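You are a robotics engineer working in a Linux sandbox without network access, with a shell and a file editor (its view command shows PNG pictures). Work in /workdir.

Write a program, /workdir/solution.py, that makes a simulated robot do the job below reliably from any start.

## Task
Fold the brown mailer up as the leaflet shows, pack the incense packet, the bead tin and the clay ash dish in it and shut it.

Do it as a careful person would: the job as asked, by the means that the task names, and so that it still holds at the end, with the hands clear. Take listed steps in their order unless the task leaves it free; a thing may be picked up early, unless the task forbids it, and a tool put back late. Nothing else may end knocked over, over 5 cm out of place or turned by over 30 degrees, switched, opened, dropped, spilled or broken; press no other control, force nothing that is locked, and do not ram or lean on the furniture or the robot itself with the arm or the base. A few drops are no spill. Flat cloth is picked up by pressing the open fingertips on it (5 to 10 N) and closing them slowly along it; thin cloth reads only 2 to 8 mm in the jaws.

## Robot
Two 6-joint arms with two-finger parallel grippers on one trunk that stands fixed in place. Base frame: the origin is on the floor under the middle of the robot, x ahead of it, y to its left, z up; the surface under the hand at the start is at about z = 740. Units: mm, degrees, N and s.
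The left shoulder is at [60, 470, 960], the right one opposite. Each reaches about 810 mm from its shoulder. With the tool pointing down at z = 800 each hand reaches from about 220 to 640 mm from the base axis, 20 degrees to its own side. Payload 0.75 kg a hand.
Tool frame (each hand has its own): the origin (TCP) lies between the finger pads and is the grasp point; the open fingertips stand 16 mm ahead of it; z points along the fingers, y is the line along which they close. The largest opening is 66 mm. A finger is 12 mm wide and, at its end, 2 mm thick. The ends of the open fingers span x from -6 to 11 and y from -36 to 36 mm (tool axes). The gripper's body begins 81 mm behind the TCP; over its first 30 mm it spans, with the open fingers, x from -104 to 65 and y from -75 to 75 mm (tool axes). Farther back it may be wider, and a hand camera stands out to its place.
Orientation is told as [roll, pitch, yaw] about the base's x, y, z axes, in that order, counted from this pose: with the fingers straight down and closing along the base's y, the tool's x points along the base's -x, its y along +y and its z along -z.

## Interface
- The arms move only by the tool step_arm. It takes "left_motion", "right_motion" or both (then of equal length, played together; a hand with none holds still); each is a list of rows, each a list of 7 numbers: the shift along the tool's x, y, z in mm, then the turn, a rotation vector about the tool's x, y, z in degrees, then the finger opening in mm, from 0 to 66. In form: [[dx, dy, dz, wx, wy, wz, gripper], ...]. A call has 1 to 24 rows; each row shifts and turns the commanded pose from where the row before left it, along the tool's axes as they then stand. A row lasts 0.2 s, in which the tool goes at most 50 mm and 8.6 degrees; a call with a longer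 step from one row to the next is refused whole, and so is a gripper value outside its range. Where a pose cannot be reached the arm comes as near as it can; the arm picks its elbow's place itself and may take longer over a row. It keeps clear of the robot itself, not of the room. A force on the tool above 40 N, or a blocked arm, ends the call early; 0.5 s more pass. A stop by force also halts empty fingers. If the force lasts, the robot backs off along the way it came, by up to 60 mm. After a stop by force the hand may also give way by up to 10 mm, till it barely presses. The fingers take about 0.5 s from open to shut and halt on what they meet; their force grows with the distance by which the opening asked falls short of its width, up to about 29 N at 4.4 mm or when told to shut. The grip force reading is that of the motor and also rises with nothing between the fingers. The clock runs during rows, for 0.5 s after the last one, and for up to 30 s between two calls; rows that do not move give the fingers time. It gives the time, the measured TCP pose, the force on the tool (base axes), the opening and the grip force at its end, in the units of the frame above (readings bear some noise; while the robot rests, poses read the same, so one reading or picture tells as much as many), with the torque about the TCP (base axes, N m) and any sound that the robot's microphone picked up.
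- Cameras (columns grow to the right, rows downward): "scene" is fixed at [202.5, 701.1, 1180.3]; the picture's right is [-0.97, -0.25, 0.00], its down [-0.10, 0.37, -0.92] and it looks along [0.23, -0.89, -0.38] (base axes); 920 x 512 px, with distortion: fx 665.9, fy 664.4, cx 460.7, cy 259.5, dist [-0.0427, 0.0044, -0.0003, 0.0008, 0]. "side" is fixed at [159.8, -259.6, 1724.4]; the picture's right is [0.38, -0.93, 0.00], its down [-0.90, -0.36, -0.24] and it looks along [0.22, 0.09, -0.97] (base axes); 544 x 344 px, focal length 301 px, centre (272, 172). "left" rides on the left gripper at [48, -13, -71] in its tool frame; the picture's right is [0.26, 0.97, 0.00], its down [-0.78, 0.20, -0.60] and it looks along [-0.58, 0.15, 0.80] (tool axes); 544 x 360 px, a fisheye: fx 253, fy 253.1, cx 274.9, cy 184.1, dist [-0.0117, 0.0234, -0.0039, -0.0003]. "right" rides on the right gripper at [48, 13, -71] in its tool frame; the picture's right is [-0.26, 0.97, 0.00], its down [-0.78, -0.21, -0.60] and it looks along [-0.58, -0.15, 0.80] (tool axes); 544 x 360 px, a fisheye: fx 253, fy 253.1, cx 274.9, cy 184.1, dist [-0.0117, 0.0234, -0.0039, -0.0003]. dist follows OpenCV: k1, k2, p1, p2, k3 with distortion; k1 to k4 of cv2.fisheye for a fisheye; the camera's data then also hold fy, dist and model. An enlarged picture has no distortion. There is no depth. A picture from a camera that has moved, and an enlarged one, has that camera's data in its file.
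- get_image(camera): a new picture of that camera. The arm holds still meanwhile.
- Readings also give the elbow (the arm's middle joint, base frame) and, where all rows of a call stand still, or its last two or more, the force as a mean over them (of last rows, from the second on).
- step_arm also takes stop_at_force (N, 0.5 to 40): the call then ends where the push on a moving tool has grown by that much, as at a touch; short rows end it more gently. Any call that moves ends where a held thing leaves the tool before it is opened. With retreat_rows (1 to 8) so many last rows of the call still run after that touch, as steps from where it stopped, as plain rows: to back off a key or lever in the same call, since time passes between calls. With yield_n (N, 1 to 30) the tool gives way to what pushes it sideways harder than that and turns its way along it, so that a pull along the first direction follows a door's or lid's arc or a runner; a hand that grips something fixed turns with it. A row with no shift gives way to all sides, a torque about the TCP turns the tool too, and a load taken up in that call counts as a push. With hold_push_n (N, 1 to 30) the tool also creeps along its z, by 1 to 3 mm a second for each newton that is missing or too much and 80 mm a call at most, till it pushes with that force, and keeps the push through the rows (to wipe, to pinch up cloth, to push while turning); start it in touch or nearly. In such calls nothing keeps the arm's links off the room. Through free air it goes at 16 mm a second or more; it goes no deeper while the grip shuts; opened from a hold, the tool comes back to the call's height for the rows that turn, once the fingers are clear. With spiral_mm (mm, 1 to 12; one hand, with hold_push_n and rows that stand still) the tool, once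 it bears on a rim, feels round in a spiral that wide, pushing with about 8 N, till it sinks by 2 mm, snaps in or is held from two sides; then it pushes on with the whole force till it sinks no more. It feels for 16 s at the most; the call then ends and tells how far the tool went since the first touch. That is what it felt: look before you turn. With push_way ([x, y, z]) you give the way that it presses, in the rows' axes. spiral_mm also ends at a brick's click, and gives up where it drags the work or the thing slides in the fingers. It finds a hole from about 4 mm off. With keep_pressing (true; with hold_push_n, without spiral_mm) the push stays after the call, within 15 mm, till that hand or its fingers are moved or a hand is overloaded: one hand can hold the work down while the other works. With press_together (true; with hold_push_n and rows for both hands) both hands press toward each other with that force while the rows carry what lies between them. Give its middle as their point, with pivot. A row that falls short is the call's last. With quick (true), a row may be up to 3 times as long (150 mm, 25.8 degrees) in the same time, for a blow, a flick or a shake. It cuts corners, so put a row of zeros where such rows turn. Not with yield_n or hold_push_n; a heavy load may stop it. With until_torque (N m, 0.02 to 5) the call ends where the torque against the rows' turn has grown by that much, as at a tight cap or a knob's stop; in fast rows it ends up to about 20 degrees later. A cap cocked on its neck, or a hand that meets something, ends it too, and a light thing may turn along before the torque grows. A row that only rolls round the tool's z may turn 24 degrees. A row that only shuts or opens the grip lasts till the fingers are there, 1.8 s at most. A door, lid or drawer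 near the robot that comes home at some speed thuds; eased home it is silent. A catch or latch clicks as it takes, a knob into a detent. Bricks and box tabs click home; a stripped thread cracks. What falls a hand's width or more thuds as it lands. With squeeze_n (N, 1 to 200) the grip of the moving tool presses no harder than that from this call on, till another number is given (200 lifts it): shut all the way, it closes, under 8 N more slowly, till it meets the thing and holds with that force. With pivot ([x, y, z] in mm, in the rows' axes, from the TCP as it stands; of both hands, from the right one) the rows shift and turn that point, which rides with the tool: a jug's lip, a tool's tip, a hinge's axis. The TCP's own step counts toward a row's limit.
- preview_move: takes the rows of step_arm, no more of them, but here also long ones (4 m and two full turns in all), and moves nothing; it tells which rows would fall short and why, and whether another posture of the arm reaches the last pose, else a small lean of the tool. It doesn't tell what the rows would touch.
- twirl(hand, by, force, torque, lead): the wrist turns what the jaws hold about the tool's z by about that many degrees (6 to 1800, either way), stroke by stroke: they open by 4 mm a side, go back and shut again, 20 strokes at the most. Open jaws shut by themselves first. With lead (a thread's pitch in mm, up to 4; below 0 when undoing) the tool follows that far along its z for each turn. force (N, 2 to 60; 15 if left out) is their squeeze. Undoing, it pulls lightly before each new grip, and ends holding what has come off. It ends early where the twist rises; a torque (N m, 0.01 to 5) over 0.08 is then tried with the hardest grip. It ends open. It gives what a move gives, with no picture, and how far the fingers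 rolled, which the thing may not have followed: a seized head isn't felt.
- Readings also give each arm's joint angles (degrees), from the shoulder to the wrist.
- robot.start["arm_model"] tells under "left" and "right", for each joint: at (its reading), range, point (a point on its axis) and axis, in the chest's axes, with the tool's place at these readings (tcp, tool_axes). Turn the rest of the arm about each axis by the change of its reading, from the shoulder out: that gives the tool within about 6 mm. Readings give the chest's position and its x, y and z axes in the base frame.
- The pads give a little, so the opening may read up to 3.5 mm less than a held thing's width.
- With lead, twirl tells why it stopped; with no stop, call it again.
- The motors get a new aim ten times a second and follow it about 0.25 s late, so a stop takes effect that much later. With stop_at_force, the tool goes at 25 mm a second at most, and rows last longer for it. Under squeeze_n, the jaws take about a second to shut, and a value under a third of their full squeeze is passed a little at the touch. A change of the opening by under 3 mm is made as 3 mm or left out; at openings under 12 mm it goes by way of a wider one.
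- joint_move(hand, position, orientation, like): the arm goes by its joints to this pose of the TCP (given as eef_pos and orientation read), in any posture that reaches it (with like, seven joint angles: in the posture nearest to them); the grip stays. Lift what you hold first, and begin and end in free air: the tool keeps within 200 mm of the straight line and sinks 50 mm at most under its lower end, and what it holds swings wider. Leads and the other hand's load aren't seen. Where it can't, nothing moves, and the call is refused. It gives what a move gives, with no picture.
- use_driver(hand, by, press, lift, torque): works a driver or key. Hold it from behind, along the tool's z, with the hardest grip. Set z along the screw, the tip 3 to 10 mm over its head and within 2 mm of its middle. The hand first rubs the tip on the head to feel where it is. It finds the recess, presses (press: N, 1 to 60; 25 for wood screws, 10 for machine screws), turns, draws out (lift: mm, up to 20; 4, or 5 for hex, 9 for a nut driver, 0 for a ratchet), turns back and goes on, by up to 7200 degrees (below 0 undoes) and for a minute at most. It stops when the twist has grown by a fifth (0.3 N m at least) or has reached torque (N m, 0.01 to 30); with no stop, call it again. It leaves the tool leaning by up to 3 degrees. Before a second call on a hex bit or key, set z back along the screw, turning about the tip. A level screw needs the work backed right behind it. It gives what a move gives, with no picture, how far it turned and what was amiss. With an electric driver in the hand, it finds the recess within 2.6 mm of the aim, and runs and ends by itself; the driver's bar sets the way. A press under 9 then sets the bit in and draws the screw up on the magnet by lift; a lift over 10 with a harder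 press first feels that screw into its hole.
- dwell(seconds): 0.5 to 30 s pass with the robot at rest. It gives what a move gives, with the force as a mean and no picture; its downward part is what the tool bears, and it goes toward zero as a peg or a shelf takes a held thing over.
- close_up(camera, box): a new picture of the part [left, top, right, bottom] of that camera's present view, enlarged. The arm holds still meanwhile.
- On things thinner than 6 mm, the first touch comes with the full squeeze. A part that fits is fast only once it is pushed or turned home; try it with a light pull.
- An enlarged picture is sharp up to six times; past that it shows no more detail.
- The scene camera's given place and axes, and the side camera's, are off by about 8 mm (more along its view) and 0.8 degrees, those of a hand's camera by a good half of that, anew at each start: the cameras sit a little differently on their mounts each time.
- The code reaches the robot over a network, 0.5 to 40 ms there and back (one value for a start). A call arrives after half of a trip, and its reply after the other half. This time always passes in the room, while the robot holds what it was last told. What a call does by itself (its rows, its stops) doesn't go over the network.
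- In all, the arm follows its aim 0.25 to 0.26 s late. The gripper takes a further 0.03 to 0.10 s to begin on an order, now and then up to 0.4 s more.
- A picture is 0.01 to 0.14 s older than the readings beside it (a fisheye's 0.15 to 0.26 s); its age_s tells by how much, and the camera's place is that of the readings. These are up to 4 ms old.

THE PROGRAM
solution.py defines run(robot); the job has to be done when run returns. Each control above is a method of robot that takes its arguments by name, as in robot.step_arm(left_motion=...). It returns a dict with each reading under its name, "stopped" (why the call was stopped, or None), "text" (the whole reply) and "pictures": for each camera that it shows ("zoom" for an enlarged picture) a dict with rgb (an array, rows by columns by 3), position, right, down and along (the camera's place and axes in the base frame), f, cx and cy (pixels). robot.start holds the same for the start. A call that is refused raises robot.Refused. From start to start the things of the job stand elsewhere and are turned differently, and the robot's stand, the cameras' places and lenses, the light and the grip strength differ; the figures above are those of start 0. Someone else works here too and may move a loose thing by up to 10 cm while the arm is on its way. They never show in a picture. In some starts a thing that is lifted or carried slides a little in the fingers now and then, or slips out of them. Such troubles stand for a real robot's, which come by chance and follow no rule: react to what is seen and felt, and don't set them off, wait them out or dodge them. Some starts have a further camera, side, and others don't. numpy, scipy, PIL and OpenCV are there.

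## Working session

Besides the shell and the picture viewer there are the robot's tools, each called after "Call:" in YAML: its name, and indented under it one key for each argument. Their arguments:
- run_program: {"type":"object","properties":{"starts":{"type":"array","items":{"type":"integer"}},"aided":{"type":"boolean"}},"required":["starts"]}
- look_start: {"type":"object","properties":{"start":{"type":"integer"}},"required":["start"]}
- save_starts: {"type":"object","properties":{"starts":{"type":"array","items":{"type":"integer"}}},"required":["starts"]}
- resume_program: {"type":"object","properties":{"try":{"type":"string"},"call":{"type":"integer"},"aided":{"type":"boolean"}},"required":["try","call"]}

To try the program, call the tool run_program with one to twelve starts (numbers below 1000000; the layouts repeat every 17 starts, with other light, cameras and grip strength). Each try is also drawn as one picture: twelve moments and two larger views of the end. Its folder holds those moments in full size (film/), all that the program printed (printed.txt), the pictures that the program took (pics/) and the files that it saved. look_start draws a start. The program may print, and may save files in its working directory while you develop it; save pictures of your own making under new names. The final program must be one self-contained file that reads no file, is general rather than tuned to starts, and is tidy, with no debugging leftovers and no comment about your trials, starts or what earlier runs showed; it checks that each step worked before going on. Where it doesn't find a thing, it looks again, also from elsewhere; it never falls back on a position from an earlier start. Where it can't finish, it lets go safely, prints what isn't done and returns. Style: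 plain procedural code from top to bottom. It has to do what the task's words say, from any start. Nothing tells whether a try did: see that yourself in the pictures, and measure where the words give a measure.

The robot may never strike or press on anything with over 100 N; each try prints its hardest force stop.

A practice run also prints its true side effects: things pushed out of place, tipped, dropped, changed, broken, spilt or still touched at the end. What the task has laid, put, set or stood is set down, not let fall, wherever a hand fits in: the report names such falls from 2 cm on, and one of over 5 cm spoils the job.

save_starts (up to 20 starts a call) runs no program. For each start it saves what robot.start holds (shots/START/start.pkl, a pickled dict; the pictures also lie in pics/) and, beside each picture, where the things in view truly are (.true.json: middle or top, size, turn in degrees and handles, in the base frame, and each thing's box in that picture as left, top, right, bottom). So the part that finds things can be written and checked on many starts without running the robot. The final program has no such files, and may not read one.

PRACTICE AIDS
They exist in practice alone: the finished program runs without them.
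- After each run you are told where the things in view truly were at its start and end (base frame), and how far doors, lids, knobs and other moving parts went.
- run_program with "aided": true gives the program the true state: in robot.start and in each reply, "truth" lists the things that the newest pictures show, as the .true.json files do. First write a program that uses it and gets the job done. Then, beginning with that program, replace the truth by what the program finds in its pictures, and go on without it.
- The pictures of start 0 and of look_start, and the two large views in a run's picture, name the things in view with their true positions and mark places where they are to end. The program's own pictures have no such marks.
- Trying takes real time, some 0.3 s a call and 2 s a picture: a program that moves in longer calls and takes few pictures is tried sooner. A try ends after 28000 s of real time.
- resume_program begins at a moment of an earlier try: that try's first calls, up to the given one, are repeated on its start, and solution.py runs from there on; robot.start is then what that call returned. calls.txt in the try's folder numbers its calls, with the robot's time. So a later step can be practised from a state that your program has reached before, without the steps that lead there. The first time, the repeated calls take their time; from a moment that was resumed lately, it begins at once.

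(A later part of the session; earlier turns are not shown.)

Call:
run_program:
  starts: [5003,5004,5005,5006,5007,5008,5009,5010,5011,5012,5013,5014]

```text
start 5003: the program ran to its end; ended at 1236 s after 664 calls; force stops 0; side effects: none; picture: runs/098_start5003/film.png
truly, at the start (base frame, mm): brown mailer middle [373.0, -81.0, 741.0], turned -129.0 degrees; incense packet middle [365.0, -324.0, 749.0], turned 22.0 degrees; brown mailer inside top [376.0, -84.0, 743.0], turned -129.0 degrees; bead tin middle [345.0, 230.0, 749.0], turned 26.0 degrees; clay ash dish middle [496.0, -353.0, 748.0], turned -57.0 degrees; brown mailer left front ear middle [380.0, 60.0, 741.0], turned to -0.0 degrees (shut 90.0, open 0.0); brown mailer right lid wing middle [439.0, -270.0, 741.0], turned to 0.0 degrees (shut 90.0, open 0.0); brown mailer front wall middle [307.0, -27.0, 741.0], turned to 0.0 degrees (shut 90.0, open 0.0); brown mailer right back ear middle [367.0, -222.0, 741.0], turned to 0.0 degrees (shut 90.0, open 0.0); brown mailer left outer wall middle [452.0, 16.0, 741.0], turned to -0.0 degrees (shut 90.0, open 0.0); brown mailer left wall top middle [474.0, 43.0, 741.0], turned to 0.0 degrees (shut 90.0, open 0.0); brown mailer left inner wall middle [495.0, 70.0, 741.0], turned to 0.0 degrees (shut 90.0, open 0.0); brown mailer lid middle [505.0, -188.0, 741.0], turned to -0.0 degrees (shut 90.0, open 0.0); clay bough middle [425.0, -505.0, 784.0], turned 0.0 degrees; brown mailer tuck flap middle [567.0, -238.0, 741.0], turned to -0.0 degrees (shut 90.0, open 0.0); brown mailer back wall middle [440.0, -135.0, 741.0], turned to -0.0 degrees (shut 90.0, open 0.0)
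truly, at the end (base frame, mm): brown mailer middle [385.0, 44.0, 741.0], turned -92.0 degrees; incense packet middle [391.0, 92.0, 752.0], turned 169.0 degrees; brown mailer inside top [389.0, 44.0, 743.0], turned -92.0 degrees; bead tin middle [410.0, -6.0, 752.0], turned -43.0 degrees; clay ash dish middle [371.0, 30.0, 751.0], turned 30.0 degrees; brown mailer left wall top middle [389.0, 134.0, 805.0], turned to 84.5 degrees (shut 90.0, open 0.0); brown mailer left front ear middle [358.0, 135.0, 772.0], turned to 89.5 degrees (shut 90.0, open 0.0); brown mailer left outer wall middle [389.0, 137.0, 773.0], turned to 89.6 degrees (shut 90.0, open 0.0); brown mailer left lid wing middle [389.0, 125.0, 779.0], turned to 92.1 degrees (shut 90.0, open 0.0); brown mailer left inner wall middle [389.0, 130.0, 774.0], turned to 94.8 degrees (shut 90.0, open 0.0); brown mailer left back ear middle [418.0, 133.0, 771.0], turned to 89.5 degrees (shut 90.0, open 0.0); clay bough middle [425.0, -505.0, 784.0], turned 0.0 degrees; brown mailer right wall top middle [382.0, -46.0, 805.0], turned to 80.9 degrees (shut 90.0, open 0.0); brown mailer lid middle [386.0, 44.0, 802.0], turned to 91.3 degrees (shut 90.0, open 0.0); clay trunk middle [370.0, -563.0, 810.0], turned -90.0 degrees; brown mailer front wall middle [331.0, 46.0, 773.0], turned to 89.2 degrees (shut 90.0, open 0.0)
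truly, parts that move: brown mailer left front ear turns from 90 (shut) to 0 (open) degrees: -0 at the start, -31.4 to 144.3 on the way, 89.5 at the end; brown mailer right lid wing turns from 90 (shut) to 0 (open) degrees: 0 at the start, 0 to 156.9 on the way, 93 at the end; brown mailer front wall turns from 90 (shut) to 0 (open) degrees: 0 at the start, 0 to 149.5 on the way, 89.2 at the end; brown mailer right back ear turns from 90 (shut) to 0 (open) degrees: 0 at the start, -32.9 to 144.7 on the way, 89.5 at the end; brown mailer left outer wall turns from 90 (shut) to 0 (open) degrees: -0 at the start, -0.6 to 90.4 on the way, 89.6 at the end; brown mailer left wall top turns from 90 (shut) to 0 (open) degrees: 0 at the start, -0.7 to 99.1 on the way, 84.5 at the end; brown mailer left inner wall turns from 90 (shut) to 0 (open) degrees: 0 at the start, 0 to 101.5 on the way, 94.8 at the end; brown mailer lid turns from 90 (shut) to 0 (open) degrees: -0 at the start, -1.5 to 91.3 on the way, 91.3 at the end
The mailer is folded, packed and shut.

start 5004: the program ran to its end; ended at 1233 s after 656 calls; force stops 0; side effects: none; picture: runs/098_start5004/film.png
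truly, at the start (base frame, mm): brown mailer middle [374.0, -122.0, 741.0], turned -125.0 degrees; incense packet middle [333.0, -414.0, 749.0], turned 148.0 degrees; brown mailer inside top [377.0, -124.0, 743.0], turned -125.0 degrees; bead tin middle [441.0, 177.0, 749.0], turned 5.0 degrees; clay ash dish middle [485.0, -408.0, 748.0], turned 120.0 degrees; brown mailer front wall middle [304.0, -73.0, 741.0], turned to 0.0 degrees (shut 90.0, open 0.0); brown mailer left front ear middle [370.0, 20.0, 741.0], turned to -0.0 degrees (shut 90.0, open 0.0); clay trunk middle [370.0, -563.0, 810.0], turned -90.0 degrees; clay bough middle [425.0, -505.0, 784.0], turned 0.0 degrees; clay wreath middle [467.0, -563.0, 809.0], turned 0.0 degrees; brown mailer left outer wall middle [445.0, -19.0, 741.0], turned to -0.0 degrees (shut 90.0, open 0.0); brown mailer right front ear middle [240.0, -167.0, 741.0], turned to -0.0 degrees (shut 90.0, open 0.0); pegged painting block middle [425.0, -535.0, 756.0], turned -90.0 degrees; brown mailer left wall top middle [465.0, 9.0, 741.0], turned to 0.0 degrees (shut 90.0, open 0.0); brown mailer left inner wall middle [485.0, 38.0, 741.0], turned to 0.0 degrees (shut 90.0, open 0.0); brown mailer right outer wall middle [302.0, -225.0, 741.0], turned to -0.0 degrees (shut 90.0, open 0.0)
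truly, at the end (base frame, mm): brown mailer middle [379.0, 39.0, 741.0], turned -91.0 degrees; incense packet middle [384.0, 89.0, 752.0], turned 171.0 degrees; brown mailer inside top [383.0, 39.0, 743.0], turned -91.0 degrees; bead tin middle [403.0, -9.0, 752.0], turned 129.0 degrees; clay ash dish middle [365.0, 33.0, 751.0], turned -120.0 degrees; brown mailer left wall top middle [380.0, 129.0, 805.0], turned to 83.3 degrees (shut 90.0, open 0.0); brown mailer left front ear middle [349.0, 129.0, 772.0], turned to 89.5 degrees (shut 90.0, open 0.0); brown mailer left outer wall middle [380.0, 132.0, 773.0], turned to 89.6 degrees (shut 90.0, open 0.0); brown mailer left lid wing middle [381.0, 120.0, 779.0], turned to 92.1 degrees (shut 90.0, open 0.0); brown mailer left inner wall middle [380.0, 125.0, 774.0], turned to 96.0 degrees (shut 90.0, open 0.0); brown mailer left back ear middle [409.0, 129.0, 771.0], turned to 89.5 degrees (shut 90.0, open 0.0); clay bough middle [425.0, -505.0, 784.0], turned 0.0 degrees; brown mailer right wall top middle [378.0, -51.0, 805.0], turned to 81.2 degrees (shut 90.0, open 0.0); brown mailer lid middle [379.0, 39.0, 802.0], turned to 91.3 degrees (shut 90.0, open 0.0); clay trunk middle [370.0, -563.0, 810.0], turned -90.0 degrees; brown mailer right front ear middle [347.0, -51.0, 772.0], turned to 89.5 degrees (shut 90.0, open 0.0)
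truly, parts that move: brown mailer front wall turns from 90 (shut) to 0 (open) degrees: 0 at the start, 0 to 148.9 on the way, 89.2 at the end; brown mailer left front ear turns from 90 (shut) to 0 (open) degrees: -0 at the start, -29.1 to 142.8 on the way, 89.5 at the end; brown mailer left outer wall turns from 90 (shut) to 0 (open) degrees: -0 at the start, -0.1 to 90.4 on the way, 89.6 at the end; brown mailer right front ear turns from 90 (shut) to 0 (open) degrees: -0 at the start, -29.1 to 150.4 on the way, 89.5 at the end; brown mailer left wall top turns from 90 (shut) to 0 (open) degrees: 0 at the start, -0.9 to 98.3 on the way, 83.3 at the end; brown mailer left inner wall turns from 90 (shut) to 0 (open) degrees: 0 at the start, 0 to 102.5 on the way, 96 at the end; brown mailer right outer wall turns from 90 (shut) to 0 (open) degrees: -0 at the start, -0.2 to 90.4 on the way, 89.6 at the end; brown mailer right inner wall turns from 90 (shut) to 0 (open) degrees: 0 at the start, 0 to 110.4 on the way, 98.1 at the end
The mailer is folded, packed and shut.

start 5005: the program ran to its end; ended at 1328 s after 711 calls; force stops 0; side effects: none; picture: runs/098_start5005/film.png
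truly, at the start (base frame, mm): brown mailer middle [368.0, -8.0, 741.0], turned -124.0 degrees; incense packet middle [346.0, -419.0, 749.0], turned 144.0 degrees; brown mailer inside top [372.0, -11.0, 743.0], turned -124.0 degrees; bead tin middle [280.0, 260.0, 749.0], turned -135.0 degrees; clay ash dish middle [388.0, -319.0, 748.0], turned 62.0 degrees; clay bough middle [425.0, -505.0, 784.0], turned 0.0 degrees; clay wreath middle [467.0, -563.0, 809.0], turned 0.0 degrees; clay trunk middle [370.0, -563.0, 810.0], turned -90.0 degrees; pegged painting block middle [425.0, -535.0, 756.0], turned -90.0 degrees; brown mailer front wall middle [298.0, 39.0, 741.0], turned to 0.0 degrees (shut 90.0, open 0.0); brown mailer right front ear middle [235.0, -56.0, 741.0], turned to -0.0 degrees (shut 90.0, open 0.0); brown mailer right lid wing middle [450.0, -191.0, 741.0], turned to 0.0 degrees (shut 90.0, open 0.0); brown mailer left front ear middle [362.0, 133.0, 741.0], turned to -0.0 degrees (shut 90.0, open 0.0); brown mailer right outer wall middle [298.0, -112.0, 741.0], turned to -0.0 degrees (shut 90.0, open 0.0); brown mailer left outer wall middle [438.0, 95.0, 741.0], turned to -0.0 degrees (shut 90.0, open 0.0); brown mailer right wall top middle [279.0, -141.0, 741.0], turned to 0.0 degrees (shut 90.0, open 0.0)
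truly, at the end (base frame, mm): brown mailer middle [381.0, 39.0, 741.0], turned -93.0 degrees; incense packet middle [388.0, -8.0, 752.0], turned -175.0 degrees; bead tin middle [411.0, 86.0, 752.0], turned 122.0 degrees; clay ash dish middle [372.0, 53.0, 751.0], turned 145.0 degrees; brown mailer left wall top middle [386.0, 129.0, 805.0], turned to 84.6 degrees (shut 90.0, open 0.0); brown mailer left front ear middle [356.0, 131.0, 772.0], turned to 89.5 degrees (shut 90.0, open 0.0); brown mailer left outer wall middle [386.0, 132.0, 773.0], turned to 89.6 degrees (shut 90.0, open 0.0); brown mailer left lid wing middle [387.0, 121.0, 779.0], turned to 90.6 degrees (shut 90.0, open 0.0); brown mailer left inner wall middle [386.0, 125.0, 774.0], turned to 94.7 degrees (shut 90.0, open 0.0); brown mailer left back ear middle [416.0, 127.0, 771.0], turned to 89.5 degrees (shut 90.0, open 0.0); brown mailer right wall top middle [376.0, -51.0, 805.0], turned to 80.8 degrees (shut 90.0, open 0.0); clay bough middle [425.0, -505.0, 784.0], turned 0.0 degrees; brown mailer lid middle [381.0, 39.0, 802.0], turned to 91.4 degrees (shut 90.0, open 0.0); clay trunk middle [370.0, -563.0, 810.0], turned -90.0 degrees; brown mailer right front ear middle [346.0, -49.0, 772.0], turned to 89.5 degrees (shut 90.0, open 0.0); brown mailer right outer wall middle [376.0, -54.0, 773.0], turned to 89.6 degrees (shut 90.0, open 0.0)
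truly, parts that move: brown mailer front wall turns from 90 (shut) to 0 (open) degrees: 0 at the start, 0 to 153.2 on the way, 89.2 at the end; brown mailer right front ear turns from 90 (shut) to 0 (open) degrees: -0 at the start, -45.3 to 146.7 on the way, 89.5 at the end; brown mailer right lid wing turns from 90 (shut) to 0 (open) degrees: 0 at the start, 0 to 153.5 on the way, 91.2 at the end; brown mailer left front ear turns from 90 (shut) to 0 (open) degrees: -0 at the start, -45.3 to 145.5 on the way, 89.5 at the end; brown mailer right outer wall turns from 90 (shut) to 0 (open) degrees: -0 at the start, -0.1 to 90.4 on the way, 89.6 at the end; brown mailer left outer wall turns from 90 (shut) to 0 (open) degrees: -0 at the start, -0.2 to 90.4 on the way, 89.6 at the end; brown mailer right wall top turns from 90 (shut) to 0 (open) degrees: 0 at the start, -1 to 99.1 on the way, 80.8 at the end; brown mailer right inner wall turns from 90 (shut) to 0 (open) degrees: 0 at the start, 0 to 110.3 on the way, 98.5 at the end
The mailer is folded, packed and shut.

start 5006: the program ran to its end; ended at 1159 s after 616 calls; force stops 0; side effects: none; picture: runs/098_start5006/film.png
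truly, at the start (base frame, mm): brown mailer middle [361.0, -25.0, 741.0], turned -110.0 degrees; incense packet middle [405.0, -299.0, 749.0], turned -31.0 degrees; brown mailer inside top [365.0, -26.0, 743.0], turned -110.0 degrees; bead tin middle [547.0, 171.0, 749.0], turned -144.0 degrees; clay ash dish middle [541.0, -300.0, 748.0], turned -173.0 degrees; brown mailer left front ear middle [321.0, 111.0, 741.0], turned to -0.0 degrees (shut 90.0, open 0.0); brown mailer left outer wall middle [404.0, 92.0, 741.0], turned to -0.0 degrees (shut 90.0, open 0.0); brown mailer front wall middle [281.0, 5.0, 741.0], turned to 0.0 degrees (shut 90.0, open 0.0); brown mailer left wall top middle [416.0, 125.0, 741.0], turned to 0.0 degrees (shut 90.0, open 0.0); brown mailer left back ear middle [479.0, 53.0, 741.0], turned to 0.0 degrees (shut 90.0, open 0.0); brown mailer left inner wall middle [428.0, 157.0, 741.0], turned to 0.0 degrees (shut 90.0, open 0.0); brown mailer right back ear middle [400.0, -161.0, 741.0], turned to 0.0 degrees (shut 90.0, open 0.0); brown mailer back wall middle [441.0, -55.0, 741.0], turned to -0.0 degrees (shut 90.0, open 0.0); brown mailer right lid wing middle [483.0, -182.0, 741.0], turned to 0.0 degrees (shut 90.0, open 0.0); brown mailer right inner wall middle [294.0, -207.0, 741.0], turned to 0.0 degrees (shut 90.0, open 0.0); brown mailer right wall top middle [305.0, -175.0, 741.0], turned to 0.0 degrees (shut 90.0, open 0.0)
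truly, at the end (base frame, mm): brown mailer middle [375.0, 35.0, 741.0], turned -91.0 degrees; incense packet middle [381.0, 83.0, 752.0], turned -9.0 degrees; brown mailer inside top [379.0, 35.0, 743.0], turned -91.0 degrees; bead tin middle [398.0, -14.0, 752.0], turned 149.0 degrees; brown mailer left wall top middle [376.0, 126.0, 805.0], turned to 84.5 degrees (shut 90.0, open 0.0); brown mailer left front ear middle [345.0, 126.0, 772.0], turned to 89.5 degrees (shut 90.0, open 0.0); brown mailer left outer wall middle [376.0, 129.0, 773.0], turned to 89.6 degrees (shut 90.0, open 0.0); brown mailer left inner wall middle [376.0, 122.0, 774.0], turned to 94.8 degrees (shut 90.0, open 0.0); brown mailer left lid wing middle [377.0, 116.0, 779.0], turned to 93.3 degrees (shut 90.0, open 0.0); brown mailer left back ear middle [405.0, 125.0, 771.0], turned to 89.5 degrees (shut 90.0, open 0.0); clay trunk middle [420.0, -513.0, 810.0], turned -90.0 degrees; clay bough middle [475.0, -455.0, 784.0], turned 0.0 degrees; brown mailer right wall top middle [374.0, -55.0, 805.0], turned to 80.5 degrees (shut 90.0, open 0.0); brown mailer right front ear middle [343.0, -55.0, 772.0], turned to 89.5 degrees (shut 90.0, open 0.0); brown mailer lid middle [375.0, 35.0, 802.0], turned to 91.4 degrees (shut 90.0, open 0.0); brown mailer right outer wall middle [374.0, -58.0, 773.0], turned to 89.6 degrees (shut 90.0, open 0.0)
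truly, parts that move: brown mailer left front ear turns from 90 (shut) to 0 (open) degrees: -0 at the start, -42.9 to 144.7 on the way, 89.5 at the end; brown mailer left outer wall turns from 90 (shut) to 0 (open) degrees: -0 at the start, -0.2 to 90.4 on the way, 89.6 at the end; brown mailer front wall turns from 90 (shut) to 0 (open) degrees: 0 at the start, 0 to 152.5 on the way, 89.2 at the end; brown mailer left wall top turns from 90 (shut) to 0 (open) degrees: 0 at the start, -0.8 to 98.9 on the way, 84.5 at the end; brown mailer left back ear turns from 90 (shut) to 0 (open) degrees: 0 at the start, -31.5 to 148.5 on the way, 89.5 at the end; brown mailer left inner wall turns from 90 (shut) to 0 (open) degrees: 0 at the start, 0 to 100.7 on the way, 94.8 at the end; brown mailer right back ear turns from 90 (shut) to 0 (open) degrees: 0 at the start, -31.5 to 144.9 on the way, 89.5 at the end; brown mailer back wall turns from 90 (shut) to 0 (open) degrees: -0 at the start, -0.1 to 91.2 on the way, 91.2 at the end
The mailer is folded, packed and shut.

start 5007: the program ran to its end; ended at 1138 s after 604 calls; force stops 0; side effects: none; picture: runs/098_start5007/film.png
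truly, at the start (base frame, mm): brown mailer middle [321.0, -183.0, 741.0], turned -74.0 degrees; incense packet middle [480.0, -411.0, 749.0], turned -39.0 degrees; brown mailer inside top [325.0, -182.0, 743.0], turned -74.0 degrees; bead tin middle [422.0, 132.0, 749.0], turned 165.0 degrees; clay ash dish middle [571.0, -312.0, 748.0], turned -9.0 degrees; brown mailer right inner wall middle [376.0, -369.0, 741.0], turned to 0.0 degrees (shut 90.0, open 0.0); clay bough middle [425.0, -555.0, 784.0], turned 0.0 degrees; brown mailer right wall top middle [366.0, -336.0, 741.0], turned to 0.0 degrees (shut 90.0, open 0.0); brown mailer right outer wall middle [356.0, -303.0, 741.0], turned to -0.0 degrees (shut 90.0, open 0.0); clay wreath middle [467.0, -613.0, 809.0], turned 0.0 degrees; clay trunk middle [370.0, -613.0, 810.0], turned -90.0 degrees; brown mailer right back ear middle [434.0, -268.0, 741.0], turned to 0.0 degrees (shut 90.0, open 0.0); pegged painting block middle [425.0, -585.0, 756.0], turned -90.0 degrees; brown mailer right front ear middle [272.0, -316.0, 741.0], turned to -0.0 degrees (shut 90.0, open 0.0); brown mailer right lid wing middle [513.0, -236.0, 741.0], turned to 0.0 degrees (shut 90.0, open 0.0); brown mailer left inner wall middle [266.0, 3.0, 741.0], turned to 0.0 degrees (shut 90.0, open 0.0)
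truly, at the end (base frame, mm): brown mailer middle [381.0, 35.0, 741.0], turned -92.0 degrees; incense packet middle [389.0, 83.0, 752.0], turned -8.0 degrees; brown mailer inside top [385.0, 35.0, 743.0], turned -92.0 degrees; bead tin middle [401.0, -13.0, 752.0], turned 74.0 degrees; clay ash dish middle [366.0, 26.0, 751.0], turned 33.0 degrees; brown mailer left wall top middle [384.0, 125.0, 805.0], turned to 81.2 degrees (shut 90.0, open 0.0); brown mailer left front ear middle [353.0, 126.0, 772.0], turned to 89.5 degrees (shut 90.0, open 0.0); brown mailer left outer wall middle [384.0, 128.0, 773.0], turned to 89.6 degrees (shut 90.0, open 0.0); brown mailer left lid wing middle [385.0, 117.0, 779.0], turned to 90.4 degrees (shut 90.0, open 0.0); brown mailer left inner wall middle [384.0, 121.0, 775.0], turned to 98.0 degrees (shut 90.0, open 0.0); brown mailer left back ear middle [413.0, 124.0, 771.0], turned to 89.5 degrees (shut 90.0, open 0.0); folded teal t-shirt middle [385.0, 500.0, 771.0], turned -89.0 degrees; brown mailer right wall top middle [378.0, -55.0, 805.0], turned to 84.2 degrees (shut 90.0, open 0.0); folded teal t-shirt middle [390.0, 507.0, 750.0], turned -91.0 degrees; brown mailer right front ear middle [348.0, -54.0, 772.0], turned to 89.5 degrees (shut 90.0, open 0.0); brown mailer lid middle [381.0, 35.0, 802.0], turned to 91.4 degrees (shut 90.0, open 0.0)
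truly, parts that move: brown mailer right inner wall turns from 90 (shut) to 0 (open) degrees: 0 at the start, 0 to 102.3 on the way, 95.1 at the end; brown mailer right wall top turns from 90 (shut) to 0 (open) degrees: 0 at the start, -0.9 to 99 on the way, 84.2 at the end; brown mailer right outer wall turns from 90 (shut) to 0 (open) degrees: -0 at the start, -0.2 to 90.4 on the way, 89.6 at the end; brown mailer right back ear turns from 90 (shut) to 0 (open) degrees: 0 at the start, -31.6 to 146.1 on the way, 89.5 at the end; brown mailer right front ear turns from 90 (shut) to 0 (open) degrees: -0 at the start, -35.2 to 148 on the way, 89.5 at the end; brown mailer right lid wing turns from 90 (shut) to 0 (open) degrees: 0 at the start, 0 to 153.4 on the way, 90.9 at the end; brown mailer left inner wall turns from 90 (shut) to 0 (open) degrees: 0 at the start, 0 to 109.4 on the way, 98 at the end; brown mailer front wall turns from 90 (shut) to 0 (open) degrees: 0 at the start, 0 to 150.5 on the way, 89.2 at the end
The mailer is folded, packed and shut.

start 5008: the program ran to its end; ended at 1237 s after 654 calls; force stops 0; side effects: none; picture: runs/098_start5008/film.png
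truly, at the start (base frame, mm): brown mailer middle [380.0, -95.0, 741.0], turned -115.0 degrees; incense packet middle [451.0, -367.0, 749.0], turned 167.0 degrees; brown mailer inside top [383.0, -96.0, 743.0], turned -115.0 degrees; bead tin middle [572.0, 183.0, 749.0], turned -153.0 degrees; clay ash dish middle [429.0, -290.0, 748.0], turned -7.0 degrees; brown mailer left front ear middle [351.0, 44.0, 741.0], turned to -0.0 degrees (shut 90.0, open 0.0); brown mailer front wall middle [302.0, -59.0, 741.0], turned to 0.0 degrees (shut 90.0, open 0.0); brown mailer left outer wall middle [432.0, 19.0, 741.0], turned to -0.0 degrees (shut 90.0, open 0.0); brown mailer left wall top middle [446.0, 51.0, 741.0], turned to 0.0 degrees (shut 90.0, open 0.0); brown mailer right inner wall middle [299.0, -271.0, 741.0], turned to 0.0 degrees (shut 90.0, open 0.0); brown mailer right wall top middle [313.0, -240.0, 741.0], turned to 0.0 degrees (shut 90.0, open 0.0); brown mailer left inner wall middle [461.0, 82.0, 741.0], turned to 0.0 degrees (shut 90.0, open 0.0); brown mailer left back ear middle [504.0, -26.0, 741.0], turned to 0.0 degrees (shut 90.0, open 0.0); brown mailer right outer wall middle [327.0, -208.0, 741.0], turned to -0.0 degrees (shut 90.0, open 0.0); brown mailer right back ear middle [409.0, -233.0, 741.0], turned to 0.0 degrees (shut 90.0, open 0.0); brown mailer back wall middle [457.0, -130.0, 741.0], turned to -0.0 degrees (shut 90.0, open 0.0)
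truly, at the end (base frame, mm): brown mailer middle [381.0, 28.0, 741.0], turned -90.0 degrees; incense packet middle [385.0, 78.0, 752.0], turned 170.0 degrees; bead tin middle [405.0, -23.0, 752.0], turned 153.0 degrees; clay ash dish middle [365.0, 16.0, 751.0], turned 80.0 degrees; brown mailer left wall top middle [382.0, 118.0, 805.0], turned to 83.1 degrees (shut 90.0, open 0.0); brown mailer left front ear middle [351.0, 118.0, 772.0], turned to 89.5 degrees (shut 90.0, open 0.0); brown mailer left outer wall middle [382.0, 122.0, 773.0], turned to 89.6 degrees (shut 90.0, open 0.0); brown mailer left inner wall middle [382.0, 115.0, 774.0], turned to 96.2 degrees (shut 90.0, open 0.0); brown mailer left lid wing middle [383.0, 110.0, 779.0], turned to 91.6 degrees (shut 90.0, open 0.0); brown mailer left back ear middle [411.0, 118.0, 771.0], turned to 89.5 degrees (shut 90.0, open 0.0); clay trunk middle [420.0, -513.0, 810.0], turned -90.0 degrees; brown mailer right wall top middle [381.0, -62.0, 805.0], turned to 80.8 degrees (shut 90.0, open 0.0); clay bough middle [475.0, -455.0, 784.0], turned 0.0 degrees; brown mailer right front ear middle [350.0, -62.0, 772.0], turned to 89.5 degrees (shut 90.0, open 0.0); brown mailer right outer wall middle [381.0, -65.0, 773.0], turned to 89.6 degrees (shut 90.0, open 0.0); brown mailer right inner wall middle [381.0, -58.0, 775.0], turned to 98.4 degrees (shut 90.0, open 0.0)
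truly, parts that move: brown mailer left front ear turns from 90 (shut) to 0 (open) degrees: -0 at the start, -28.3 to 145.3 on the way, 89.5 at the end; brown mailer front wall turns from 90 (shut) to 0 (open) degrees: 0 at the start, 0 to 148.8 on the way, 89.2 at the end; brown mailer left outer wall turns from 90 (shut) to 0 (open) degrees: -0 at the start, -0.2 to 90.4 on the way, 89.6 at the end; brown mailer left wall top turns from 90 (shut) to 0 (open) degrees: 0 at the start, -0.8 to 98.9 on the way, 83.1 at the end; brown mailer right inner wall turns from 90 (shut) to 0 (open) degrees: 0 at the start, 0 to 102.9 on the way, 98.4 at the end; brown mailer right wall top turns from 90 (shut) to 0 (open) degrees: 0 at the start, -1 to 98.6 on the way, 80.8 at the end; brown mailer left inner wall turns from 90 (shut) to 0 (open) degrees: 0 at the start, 0 to 100.4 on the way, 96.2 at the end; brown mailer left back ear turns from 90 (shut) to 0 (open) degrees: 0 at the start, -32 to 147.9 on the way, 89.5 at the end
The mailer is folded, packed and shut.

start 5009: the program ran to its end; ended at 1225 s after 652 calls; force stops 0; side effects: none; picture: runs/098_start5009/film.png
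truly, at the start (base frame, mm): brown mailer middle [357.0, -81.0, 741.0], turned -72.0 degrees; incense packet middle [496.0, -391.0, 749.0], turned -144.0 degrees; brown mailer inside top [361.0, -80.0, 743.0], turned -72.0 degrees; bead tin middle [443.0, 259.0, 749.0], turned 75.0 degrees; clay ash dish middle [268.0, -304.0, 748.0], turned 34.0 degrees; brown mailer right inner wall middle [416.0, -266.0, 741.0], turned to 0.0 degrees (shut 90.0, open 0.0); clay bough middle [425.0, -505.0, 784.0], turned 0.0 degrees; brown mailer right wall top middle [406.0, -234.0, 741.0], turned to 0.0 degrees (shut 90.0, open 0.0); brown mailer right outer wall middle [395.0, -200.0, 741.0], turned to -0.0 degrees (shut 90.0, open 0.0); clay wreath middle [467.0, -563.0, 809.0], turned 0.0 degrees; brown mailer right back ear middle [472.0, -164.0, 741.0], turned to 0.0 degrees (shut 90.0, open 0.0); clay trunk middle [370.0, -563.0, 810.0], turned -90.0 degrees; pegged painting block middle [425.0, -535.0, 756.0], turned -90.0 degrees; brown mailer right front ear middle [311.0, -215.0, 741.0], turned to -0.0 degrees (shut 90.0, open 0.0); brown mailer left wall top middle [309.0, 71.0, 741.0], turned to 0.0 degrees (shut 90.0, open 0.0); brown mailer left outer wall middle [319.0, 38.0, 741.0], turned to -0.0 degrees (shut 90.0, open 0.0)
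truly, at the end (base frame, mm): brown mailer middle [383.0, 32.0, 741.0], turned -94.0 degrees; incense packet middle [390.0, 80.0, 752.0], turned -7.0 degrees; brown mailer inside top [387.0, 32.0, 743.0], turned -94.0 degrees; bead tin middle [404.0, -17.0, 752.0], turned -15.0 degrees; clay ash dish middle [370.0, 24.0, 751.0], turned 121.0 degrees; brown mailer left wall top middle [389.0, 122.0, 805.0], turned to 81.5 degrees (shut 90.0, open 0.0); brown mailer left front ear middle [358.0, 124.0, 772.0], turned to 89.5 degrees (shut 90.0, open 0.0); brown mailer left outer wall middle [389.0, 126.0, 773.0], turned to 89.6 degrees (shut 90.0, open 0.0); brown mailer left inner wall middle [389.0, 119.0, 775.0], turned to 97.7 degrees (shut 90.0, open 0.0); brown mailer left lid wing middle [390.0, 113.0, 779.0], turned to 93.3 degrees (shut 90.0, open 0.0); brown mailer left back ear middle [418.0, 120.0, 771.0], turned to 89.5 degrees (shut 90.0, open 0.0); brown mailer right wall top middle [378.0, -58.0, 805.0], turned to 83.2 degrees (shut 90.0, open 0.0); clay bough middle [425.0, -505.0, 784.0], turned 0.0 degrees; brown mailer right front ear middle [347.0, -56.0, 772.0], turned to 89.5 degrees (shut 90.0, open 0.0); brown mailer right outer wall middle [378.0, -61.0, 773.0], turned to 89.6 degrees (shut 90.0, open 0.0); clay trunk middle [370.0, -563.0, 810.0], turned -90.0 degrees
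truly, parts that move: brown mailer right inner wall turns from 90 (shut) to 0 (open) degrees: 0 at the start, 0 to 102 on the way, 96.1 at the end; brown mailer right wall top turns from 90 (shut) to 0 (open) degrees: 0 at the start, -1 to 99.1 on the way, 83.2 at the end; brown mailer right outer wall turns from 90 (shut) to 0 (open) degrees: -0 at the start, -0.1 to 90.4 on the way, 89.6 at the end; brown mailer right back ear turns from 90 (shut) to 0 (open) degrees: 0 at the start, -32 to 147.4 on the way, 89.5 at the end; brown mailer right front ear turns from 90 (shut) to 0 (open) degrees: -0 at the start, -33.4 to 148.2 on the way, 89.5 at the end; brown mailer left wall top turns from 90 (shut) to 0 (open) degrees: 0 at the start, -0.8 to 99 on the way, 81.5 at the end; brown mailer left outer wall turns from 90 (shut) to 0 (open) degrees: -0 at the start, -0.2 to 90.4 on the way, 89.6 at the end; brown mailer front wall turns from 90 (shut) to 0 (open) degrees: 0 at the start, 0 to 150 on the way, 89.2 at the end
The mailer is folded, packed and shut.

start 5010: the program ran to its end; ended at 1200 s after 630 calls; force stops 0; side effects: none; picture: runs/098_start5010/film.png
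truly, at the start (base frame, mm): brown mailer middle [357.0, -145.0, 741.0], turned -97.0 degrees; incense packet middle [308.0, -463.0, 749.0], turned -121.0 degrees; brown mailer inside top [361.0, -146.0, 743.0], turned -97.0 degrees; bead tin middle [405.0, 168.0, 749.0], turned 162.0 degrees; clay ash dish middle [497.0, -410.0, 748.0], turned 48.0 degrees; brown mailer left front ear middle [287.0, -22.0, 741.0], turned to -0.0 degrees (shut 90.0, open 0.0); brown mailer left outer wall middle [372.0, -21.0, 741.0], turned to -0.0 degrees (shut 90.0, open 0.0); brown mailer front wall middle [273.0, -135.0, 741.0], turned to 0.0 degrees (shut 90.0, open 0.0); brown mailer left wall top middle [376.0, 13.0, 741.0], turned to 0.0 degrees (shut 90.0, open 0.0); brown mailer left inner wall middle [381.0, 47.0, 741.0], turned to 0.0 degrees (shut 90.0, open 0.0); brown mailer left back ear middle [454.0, -42.0, 741.0], turned to 0.0 degrees (shut 90.0, open 0.0); brown mailer back wall middle [442.0, -156.0, 741.0], turned to -0.0 degrees (shut 90.0, open 0.0); brown mailer right front ear middle [260.0, -248.0, 741.0], turned to -0.0 degrees (shut 90.0, open 0.0); brown mailer right outer wall middle [342.0, -269.0, 741.0], turned to -0.0 degrees (shut 90.0, open 0.0); brown mailer right inner wall middle [334.0, -338.0, 741.0], turned to 0.0 degrees (shut 90.0, open 0.0); brown mailer left lid wing middle [538.0, -61.0, 741.0], turned to 0.0 degrees (shut 90.0, open 0.0)
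truly, at the end (base frame, mm): brown mailer middle [374.0, 35.0, 741.0], turned -93.0 degrees; incense packet middle [382.0, 85.0, 752.0], turned -10.0 degrees; bead tin middle [398.0, -15.0, 752.0], turned 72.0 degrees; clay ash dish middle [360.0, 25.0, 751.0], turned 165.0 degrees; brown mailer left wall top middle [378.0, 125.0, 805.0], turned to 82.8 degrees (shut 90.0, open 0.0); brown mailer left front ear middle [348.0, 126.0, 772.0], turned to 89.5 degrees (shut 90.0, open 0.0); brown mailer left outer wall middle [379.0, 128.0, 773.0], turned to 89.6 degrees (shut 90.0, open 0.0); brown mailer left lid wing middle [379.0, 116.0, 779.0], turned to 91.8 degrees (shut 90.0, open 0.0); brown mailer left inner wall middle [378.0, 121.0, 774.0], turned to 96.5 degrees (shut 90.0, open 0.0); brown mailer left back ear middle [408.0, 123.0, 771.0], turned to 89.5 degrees (shut 90.0, open 0.0); brown mailer right wall top middle [369.0, -55.0, 805.0], turned to 82.7 degrees (shut 90.0, open 0.0); folded teal t-shirt middle [435.0, 500.0, 771.0], turned -89.0 degrees; brown mailer lid middle [374.0, 35.0, 802.0], turned to 91.3 degrees (shut 90.0, open 0.0); brown mailer right front ear middle [339.0, -54.0, 772.0], turned to 89.5 degrees (shut 90.0, open 0.0); brown mailer right outer wall middle [369.0, -59.0, 773.0], turned to 89.6 degrees (shut 90.0, open 0.0); brown mailer right inner wall middle [369.0, -52.0, 774.0], turned to 96.6 degrees (shut 90.0, open 0.0)
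truly, parts that move: brown mailer left front ear turns from 90 (shut) to 0 (open) degrees: -0 at the start, -26.4 to 144.6 on the way, 89.5 at the end; brown mailer left outer wall turns from 90 (shut) to 0 (open) degrees: -0 at the start, -0.1 to 90.4 on the way, 89.6 at the end; brown mailer front wall turns from 90 (shut) to 0 (open) degrees: 0 at the start, 0 to 147.7 on the way, 89.2 at the end; brown mailer left wall top turns from 90 (shut) to 0 (open) degrees: 0 at the start, -1.1 to 98.9 on the way, 82.8 at the end; brown mailer left inner wall turns from 90 (shut) to 0 (open) degrees: 0 at the start, 0 to 109.8 on the way, 96.5 at the end; brown mailer left back ear turns from 90 (shut) to 0 (open) degrees: 0 at the start, -31.5 to 148.9 on the way, 89.5 at the end; brown mailer back wall turns from 90 (shut) to 0 (open) degrees: -0 at the start, -0.1 to 92.5 on the way, 91.2 at the end; brown mailer right front ear turns from 90 (shut) to 0 (open) degrees: -0 at the start, -26.4 to 145.4 on the way, 89.5 at the end
The mailer is folded, packed and shut.

start 5011: the program ran to its end; ended at 1197 s after 635 calls; force stops 0; side effects: none; picture: runs/098_start5011/film.png
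truly, at the start (base frame, mm): brown mailer middle [334.0, 12.0, 741.0], turned -72.0 degrees; incense packet middle [500.0, -375.0, 749.0], turned -170.0 degrees; brown mailer inside top [338.0, 13.0, 743.0], turned -72.0 degrees; bead tin middle [446.0, 296.0, 749.0], turned -21.0 degrees; clay ash dish middle [586.0, -209.0, 748.0], turned 59.0 degrees; brown mailer left outer wall middle [295.0, 131.0, 741.0], turned to -0.0 degrees (shut 90.0, open 0.0); brown mailer left back ear middle [378.0, 146.0, 741.0], turned to 0.0 degrees (shut 90.0, open 0.0); brown mailer left wall top middle [284.0, 164.0, 741.0], turned to 0.0 degrees (shut 90.0, open 0.0); brown mailer right inner wall middle [395.0, -172.0, 741.0], turned to 0.0 degrees (shut 90.0, open 0.0); brown mailer back wall middle [415.0, 39.0, 741.0], turned to -0.0 degrees (shut 90.0, open 0.0); brown mailer right wall top middle [384.0, -140.0, 741.0], turned to 0.0 degrees (shut 90.0, open 0.0); brown mailer left inner wall middle [273.0, 196.0, 741.0], turned to 0.0 degrees (shut 90.0, open 0.0); brown mailer left front ear middle [219.0, 94.0, 741.0], turned to -0.0 degrees (shut 90.0, open 0.0); brown mailer right outer wall middle [373.0, -107.0, 741.0], turned to -0.0 degrees (shut 90.0, open 0.0); brown mailer left lid wing middle [462.0, 165.0, 741.0], turned to 0.0 degrees (shut 90.0, open 0.0); brown mailer right front ear middle [290.0, -122.0, 741.0], turned to -0.0 degrees (shut 90.0, open 0.0)
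truly, at the end (base frame, mm): brown mailer middle [383.0, 34.0, 741.0], turned -93.0 degrees; incense packet middle [390.0, 82.0, 752.0], turned -7.0 degrees; brown mailer inside top [387.0, 34.0, 743.0], turned -93.0 degrees; clay ash dish middle [369.0, 24.0, 751.0], turned 86.0 degrees; brown mailer left wall top middle [388.0, 125.0, 805.0], turned to 81.4 degrees (shut 90.0, open 0.0); brown mailer left front ear middle [357.0, 126.0, 772.0], turned to 89.5 degrees (shut 90.0, open 0.0); clay bough middle [425.0, -455.0, 784.0], turned 0.0 degrees; brown mailer left outer wall middle [388.0, 128.0, 773.0], turned to 89.6 degrees (shut 90.0, open 0.0); clay trunk middle [370.0, -513.0, 810.0], turned -90.0 degrees; brown mailer left inner wall middle [388.0, 121.0, 775.0], turned to 97.9 degrees (shut 90.0, open 0.0); brown mailer left lid wing middle [389.0, 115.0, 779.0], turned to 92.6 degrees (shut 90.0, open 0.0); brown mailer left back ear middle [418.0, 123.0, 771.0], turned to 89.5 degrees (shut 90.0, open 0.0); brown mailer right wall top middle [378.0, -56.0, 805.0], turned to 82.3 degrees (shut 90.0, open 0.0); clay wreath middle [467.0, -513.0, 809.0], turned 0.0 degrees; pegged painting block middle [425.0, -485.0, 756.0], turned -90.0 degrees; brown mailer lid middle [383.0, 34.0, 802.0], turned to 91.3 degrees (shut 90.0, open 0.0)
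truly, parts that move: brown mailer left outer wall turns from 90 (shut) to 0 (open) degrees: -0 at the start, -0.2 to 90.4 on the way, 89.6 at the end; brown mailer left back ear turns from 90 (shut) to 0 (open) degrees: 0 at the start, -29.3 to 146.4 on the way, 89.5 at the end; brown mailer left wall top turns from 90 (shut) to 0 (open) degrees: 0 at the start, -0.9 to 98.8 on the way, 81.4 at the end; brown mailer right inner wall turns from 90 (shut) to 0 (open) degrees: 0 at the start, 0 to 110.3 on the way, 97 at the end; brown mailer back wall turns from 90 (shut) to 0 (open) degrees: -0 at the start, -0.1 to 92.1 on the way, 91.2 at the end; brown mailer right wall top turns from 90 (shut) to 0 (open) degrees: 0 at the start, -0.7 to 99.1 on the way, 82.3 at the end; brown mailer left inner wall turns from 90 (shut) to 0 (open) degrees: 0 at the start, 0 to 109.6 on the way, 97.9 at the end; brown mailer left front ear turns from 90 (shut) to 0 (open) degrees: -0 at the start, -27.8 to 149.9 on the way, 89.5 at the end
The mailer is folded, packed and shut.

start 5012: the program ran to its end; ended at 1159 s after 622 calls; force stops 0; side effects: none; picture: runs/098_start5012/film.png
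truly, at the start (base frame, mm): brown mailer middle [366.0, 60.0, 741.0], turned -110.0 degrees; incense packet middle [389.0, -275.0, 749.0], turned 97.0 degrees; brown mailer inside top [370.0, 58.0, 743.0], turned -110.0 degrees; bead tin middle [435.0, 345.0, 749.0], turned -60.0 degrees; clay ash dish middle [466.0, -223.0, 748.0], turned -9.0 degrees; brown mailer front wall middle [286.0, 89.0, 741.0], turned to 0.0 degrees (shut 90.0, open 0.0); brown mailer left front ear middle [325.0, 195.0, 741.0], turned to -0.0 degrees (shut 90.0, open 0.0); clay bough middle [425.0, -355.0, 784.0], turned 0.0 degrees; brown mailer left outer wall middle [408.0, 177.0, 741.0], turned to -0.0 degrees (shut 90.0, open 0.0); brown mailer right inner wall middle [300.0, -123.0, 741.0], turned to 0.0 degrees (shut 90.0, open 0.0); brown mailer left wall top middle [420.0, 210.0, 741.0], turned to 0.0 degrees (shut 90.0, open 0.0); brown mailer right wall top middle [311.0, -91.0, 741.0], turned to 0.0 degrees (shut 90.0, open 0.0); brown mailer right back ear middle [406.0, -76.0, 741.0], turned to 0.0 degrees (shut 90.0, open 0.0); clay trunk middle [370.0, -413.0, 810.0], turned -90.0 degrees; brown mailer back wall middle [446.0, 31.0, 741.0], turned to -0.0 degrees (shut 90.0, open 0.0); brown mailer left back ear middle [484.0, 138.0, 741.0], turned to 0.0 degrees (shut 90.0, open 0.0)
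truly, at the end (base frame, mm): brown mailer middle [377.0, 29.0, 741.0], turned -91.0 degrees; incense packet middle [385.0, 77.0, 752.0], turned 170.0 degrees; brown mailer inside top [381.0, 29.0, 743.0], turned -91.0 degrees; bead tin middle [401.0, -19.0, 752.0], turned -161.0 degrees; clay ash dish middle [365.0, 20.0, 751.0], turned 76.0 degrees; clay trunk middle [370.0, -413.0, 810.0], turned -90.0 degrees; clay bough middle [425.0, -355.0, 784.0], turned 0.0 degrees; brown mailer left wall top middle [379.0, 119.0, 805.0], turned to 81.4 degrees (shut 90.0, open 0.0); clay wreath middle [467.0, -413.0, 809.0], turned 0.0 degrees; pegged painting block middle [425.0, -385.0, 756.0], turned -90.0 degrees; brown mailer left front ear middle [348.0, 120.0, 772.0], turned to 89.5 degrees (shut 90.0, open 0.0); brown mailer left outer wall middle [379.0, 122.0, 773.0], turned to 89.6 degrees (shut 90.0, open 0.0); brown mailer left inner wall middle [379.0, 115.0, 775.0], turned to 97.9 degrees (shut 90.0, open 0.0); brown mailer left lid wing middle [380.0, 110.0, 779.0], turned to 92.6 degrees (shut 90.0, open 0.0); brown mailer left back ear middle [408.0, 118.0, 771.0], turned to 89.5 degrees (shut 90.0, open 0.0); brown mailer right wall top middle [374.0, -61.0, 805.0], turned to 84.2 degrees (shut 90.0, open 0.0)
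truly, parts that move: brown mailer front wall turns from 90 (shut) to 0 (open) degrees: 0 at the start, 0 to 151.8 on the way, 89.2 at the end; brown mailer left front ear turns from 90 (shut) to 0 (open) degrees: -0 at the start, -40.4 to 144.9 on the way, 89.5 at the end; brown mailer left outer wall turns from 90 (shut) to 0 (open) degrees: -0 at the start, -0.2 to 90.4 on the way, 89.6 at the end; brown mailer right inner wall turns from 90 (shut) to 0 (open) degrees: 0 at the start, 0 to 101.8 on the way, 95.1 at the end; brown mailer left wall top turns from 90 (shut) to 0 (open) degrees: 0 at the start, -0.8 to 99.1 on the way, 81.4 at the end; brown mailer right wall top turns from 90 (shut) to 0 (open) degrees: 0 at the start, -0.7 to 99.1 on the way, 84.2 at the end; brown mailer right back ear turns from 90 (shut) to 0 (open) degrees: 0 at the start, -30.9 to 147.9 on the way, 89.5 at the end; brown mailer back wall turns from 90 (shut) to 0 (open) degrees: -0 at the start, -0.1 to 92.5 on the way, 91.2 at the end
The mailer is folded, packed and shut.

start 5013: the program ran to its end; ended at 1143 s after 606 calls; force stops 0; side effects: none; picture: runs/098_start5013/film.png
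truly, at the start (base frame, mm): brown mailer middle [342.0, -92.0, 741.0], turned -92.0 degrees; incense packet middle [436.0, -360.0, 749.0], turned 11.0 degrees; brown mailer inside top [346.0, -92.0, 743.0], turned -92.0 degrees; bead tin middle [267.0, 169.0, 749.0], turned -30.0 degrees; clay ash dish middle [425.0, -445.0, 748.0], turned 13.0 degrees; brown mailer left front ear middle [263.0, 25.0, 741.0], turned to -0.0 degrees (shut 90.0, open 0.0); brown mailer right inner wall middle [334.0, -286.0, 741.0], turned to 0.0 degrees (shut 90.0, open 0.0); brown mailer left outer wall middle [348.0, 33.0, 741.0], turned to -0.0 degrees (shut 90.0, open 0.0); brown mailer right wall top middle [335.0, -252.0, 741.0], turned to 0.0 degrees (shut 90.0, open 0.0); brown mailer left wall top middle [349.0, 67.0, 741.0], turned to 0.0 degrees (shut 90.0, open 0.0); brown mailer front wall middle [257.0, -89.0, 741.0], turned to 0.0 degrees (shut 90.0, open 0.0); brown mailer left inner wall middle [351.0, 102.0, 741.0], turned to 0.0 degrees (shut 90.0, open 0.0); brown mailer right outer wall middle [337.0, -217.0, 741.0], turned to -0.0 degrees (shut 90.0, open 0.0); brown mailer right front ear middle [253.0, -202.0, 741.0], turned to -0.0 degrees (shut 90.0, open 0.0); brown mailer left back ear middle [431.0, 18.0, 741.0], turned to 0.0 degrees (shut 90.0, open 0.0); brown mailer right back ear middle [421.0, -210.0, 741.0], turned to 0.0 degrees (shut 90.0, open 0.0)
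truly, at the end (base frame, mm): brown mailer middle [377.0, 31.0, 741.0], turned -93.0 degrees; brown mailer inside top [381.0, 31.0, 743.0], turned -93.0 degrees; bead tin middle [398.0, -19.0, 752.0], turned -119.0 degrees; clay ash dish middle [365.0, 22.0, 751.0], turned 128.0 degrees; brown mailer left wall top middle [381.0, 121.0, 805.0], turned to 82.7 degrees (shut 90.0, open 0.0); brown mailer left front ear middle [351.0, 123.0, 772.0], turned to 89.5 degrees (shut 90.0, open 0.0); brown mailer left outer wall middle [382.0, 124.0, 773.0], turned to 89.6 degrees (shut 90.0, open 0.0); brown mailer left inner wall middle [381.0, 117.0, 774.0], turned to 96.6 degrees (shut 90.0, open 0.0); brown mailer left lid wing middle [382.0, 111.0, 779.0], turned to 93.1 degrees (shut 90.0, open 0.0); brown mailer left back ear middle [411.0, 119.0, 771.0], turned to 89.5 degrees (shut 90.0, open 0.0); folded teal t-shirt middle [385.0, 500.0, 771.0], turned -89.0 degrees; brown mailer right wall top middle [372.0, -59.0, 805.0], turned to 85.0 degrees (shut 90.0, open 0.0); brown mailer right front ear middle [341.0, -57.0, 772.0], turned to 89.5 degrees (shut 90.0, open 0.0); brown mailer right outer wall middle [371.0, -62.0, 773.0], turned to 89.6 degrees (shut 90.0, open 0.0); brown mailer lid middle [377.0, 31.0, 802.0], turned to 91.3 degrees (shut 90.0, open 0.0); brown mailer right inner wall middle [372.0, -55.0, 774.0], turned to 94.3 degrees (shut 90.0, open 0.0)
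truly, parts that move: brown mailer left front ear turns from 90 (shut) to 0 (open) degrees: -0 at the start, -37.8 to 148.7 on the way, 89.5 at the end; brown mailer right inner wall turns from 90 (shut) to 0 (open) degrees: 0 at the start, 0 to 100.1 on the way, 94.3 at the end; brown mailer left outer wall turns from 90 (shut) to 0 (open) degrees: -0 at the start, -0.2 to 90.4 on the way, 89.6 at the end; brown mailer right wall top turns from 90 (shut) to 0 (open) degrees: 0 at the start, -0.7 to 98.9 on the way, 85 at the end; brown mailer left wall top turns from 90 (shut) to 0 (open) degrees: 0 at the start, -0.7 to 98.9 on the way, 82.7 at the end; brown mailer front wall turns from 90 (shut) to 0 (open) degrees: 0 at the start, 0 to 151.1 on the way, 89.2 at the end; brown mailer left inner wall turns from 90 (shut) to 0 (open) degrees: 0 at the start, 0 to 109.4 on the way, 96.6 at the end; brown mailer right outer wall turns from 90 (shut) to 0 (open) degrees: -0 at the start, -0.1 to 90.4 on the way, 89.6 at the end
The mailer is folded, packed and shut.

start 5014: the program ran to its end; ended at 1218 s after 654 calls; force stops 0; side effects: none; picture: runs/098_start5014/film.png
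truly, at the start (base frame, mm): brown mailer middle [379.0, -41.0, 741.0], turned -128.0 degrees; incense packet middle [375.0, -304.0, 749.0], turned 80.0 degrees; brown mailer inside top [383.0, -43.0, 743.0], turned -128.0 degrees; bead tin middle [403.0, 263.0, 749.0], turned -176.0 degrees; clay ash dish middle [266.0, -305.0, 748.0], turned 52.0 degrees; brown mailer right lid wing middle [449.0, -228.0, 741.0], turned to 0.0 degrees (shut 90.0, open 0.0); brown mailer left front ear middle [382.0, 101.0, 741.0], turned to -0.0 degrees (shut 90.0, open 0.0); brown mailer front wall middle [312.0, 11.0, 741.0], turned to 0.0 degrees (shut 90.0, open 0.0); brown mailer right back ear middle [376.0, -182.0, 741.0], turned to 0.0 degrees (shut 90.0, open 0.0); brown mailer left outer wall middle [456.0, 58.0, 741.0], turned to -0.0 degrees (shut 90.0, open 0.0); brown mailer lid middle [514.0, -144.0, 741.0], turned to -0.0 degrees (shut 90.0, open 0.0); brown mailer tuck flap middle [577.0, -193.0, 741.0], turned to -0.0 degrees (shut 90.0, open 0.0); brown mailer left wall top middle [477.0, 86.0, 741.0], turned to 0.0 degrees (shut 90.0, open 0.0); brown mailer back wall middle [447.0, -93.0, 741.0], turned to -0.0 degrees (shut 90.0, open 0.0); brown mailer left inner wall middle [498.0, 113.0, 741.0], turned to 0.0 degrees (shut 90.0, open 0.0); brown mailer right outer wall middle [303.0, -140.0, 741.0], turned to -0.0 degrees (shut 90.0, open 0.0)
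truly, at the end (base frame, mm): brown mailer middle [379.0, 31.0, 741.0], turned -91.0 degrees; incense packet middle [387.0, 82.0, 752.0], turned 178.0 degrees; brown mailer inside top [383.0, 31.0, 743.0], turned -91.0 degrees; bead tin middle [402.0, -18.0, 752.0], turned 97.0 degrees; clay ash dish middle [365.0, 23.0, 751.0], turned 141.0 degrees; brown mailer left wall top middle [380.0, 121.0, 805.0], turned to 86.1 degrees (shut 90.0, open 0.0); brown mailer left front ear middle [349.0, 122.0, 772.0], turned to 89.5 degrees (shut 90.0, open 0.0); brown mailer left outer wall middle [380.0, 125.0, 773.0], turned to 89.6 degrees (shut 90.0, open 0.0); brown mailer left lid wing middle [381.0, 112.0, 779.0], turned to 92.4 degrees (shut 90.0, open 0.0); brown mailer left inner wall middle [380.0, 117.0, 774.0], turned to 93.2 degrees (shut 90.0, open 0.0); brown mailer left back ear middle [410.0, 121.0, 771.0], turned to 89.5 degrees (shut 90.0, open 0.0); brown mailer right wall top middle [377.0, -59.0, 805.0], turned to 84.5 degrees (shut 90.0, open 0.0); clay bough middle [425.0, -505.0, 784.0], turned 0.0 degrees; brown mailer right front ear middle [346.0, -59.0, 772.0], turned to 89.5 degrees (shut 90.0, open 0.0); brown mailer right outer wall middle [377.0, -62.0, 773.0], turned to 89.6 degrees (shut 90.0, open 0.0); clay trunk middle [370.0, -563.0, 810.0], turned -90.0 degrees
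truly, parts that move: brown mailer right lid wing turns from 90 (shut) to 0 (open) degrees: 0 at the start, 0 to 152.7 on the way, 90.5 at the end; brown mailer left front ear turns from 90 (shut) to 0 (open) degrees: -0 at the start, -40.2 to 143.1 on the way, 89.5 at the end; brown mailer front wall turns from 90 (shut) to 0 (open) degrees: 0 at the start, 0 to 151.8 on the way, 89.2 at the end; brown mailer right back ear turns from 90 (shut) to 0 (open) degrees: 0 at the start, -30.6 to 145.7 on the way, 89.5 at the end; brown mailer left outer wall turns from 90 (shut) to 0 (open) degrees: -0 at the start, -0.2 to 90.4 on the way, 89.6 at the end; brown mailer lid turns from 90 (shut) to 0 (open) degrees: -0 at the start, -1.9 to 91.3 on the way, 91.3 at the end; brown mailer tuck flap turns from 90 (shut) to 0 (open) degrees: -0 at the start, -0.3 to 127.1 on the way, 88.3 at the end; brown mailer left wall top turns from 90 (shut) to 0 (open) degrees: 0 at the start, -0.8 to 98.6 on the way, 86.1 at the end
The mailer is folded, packed and shut.
```

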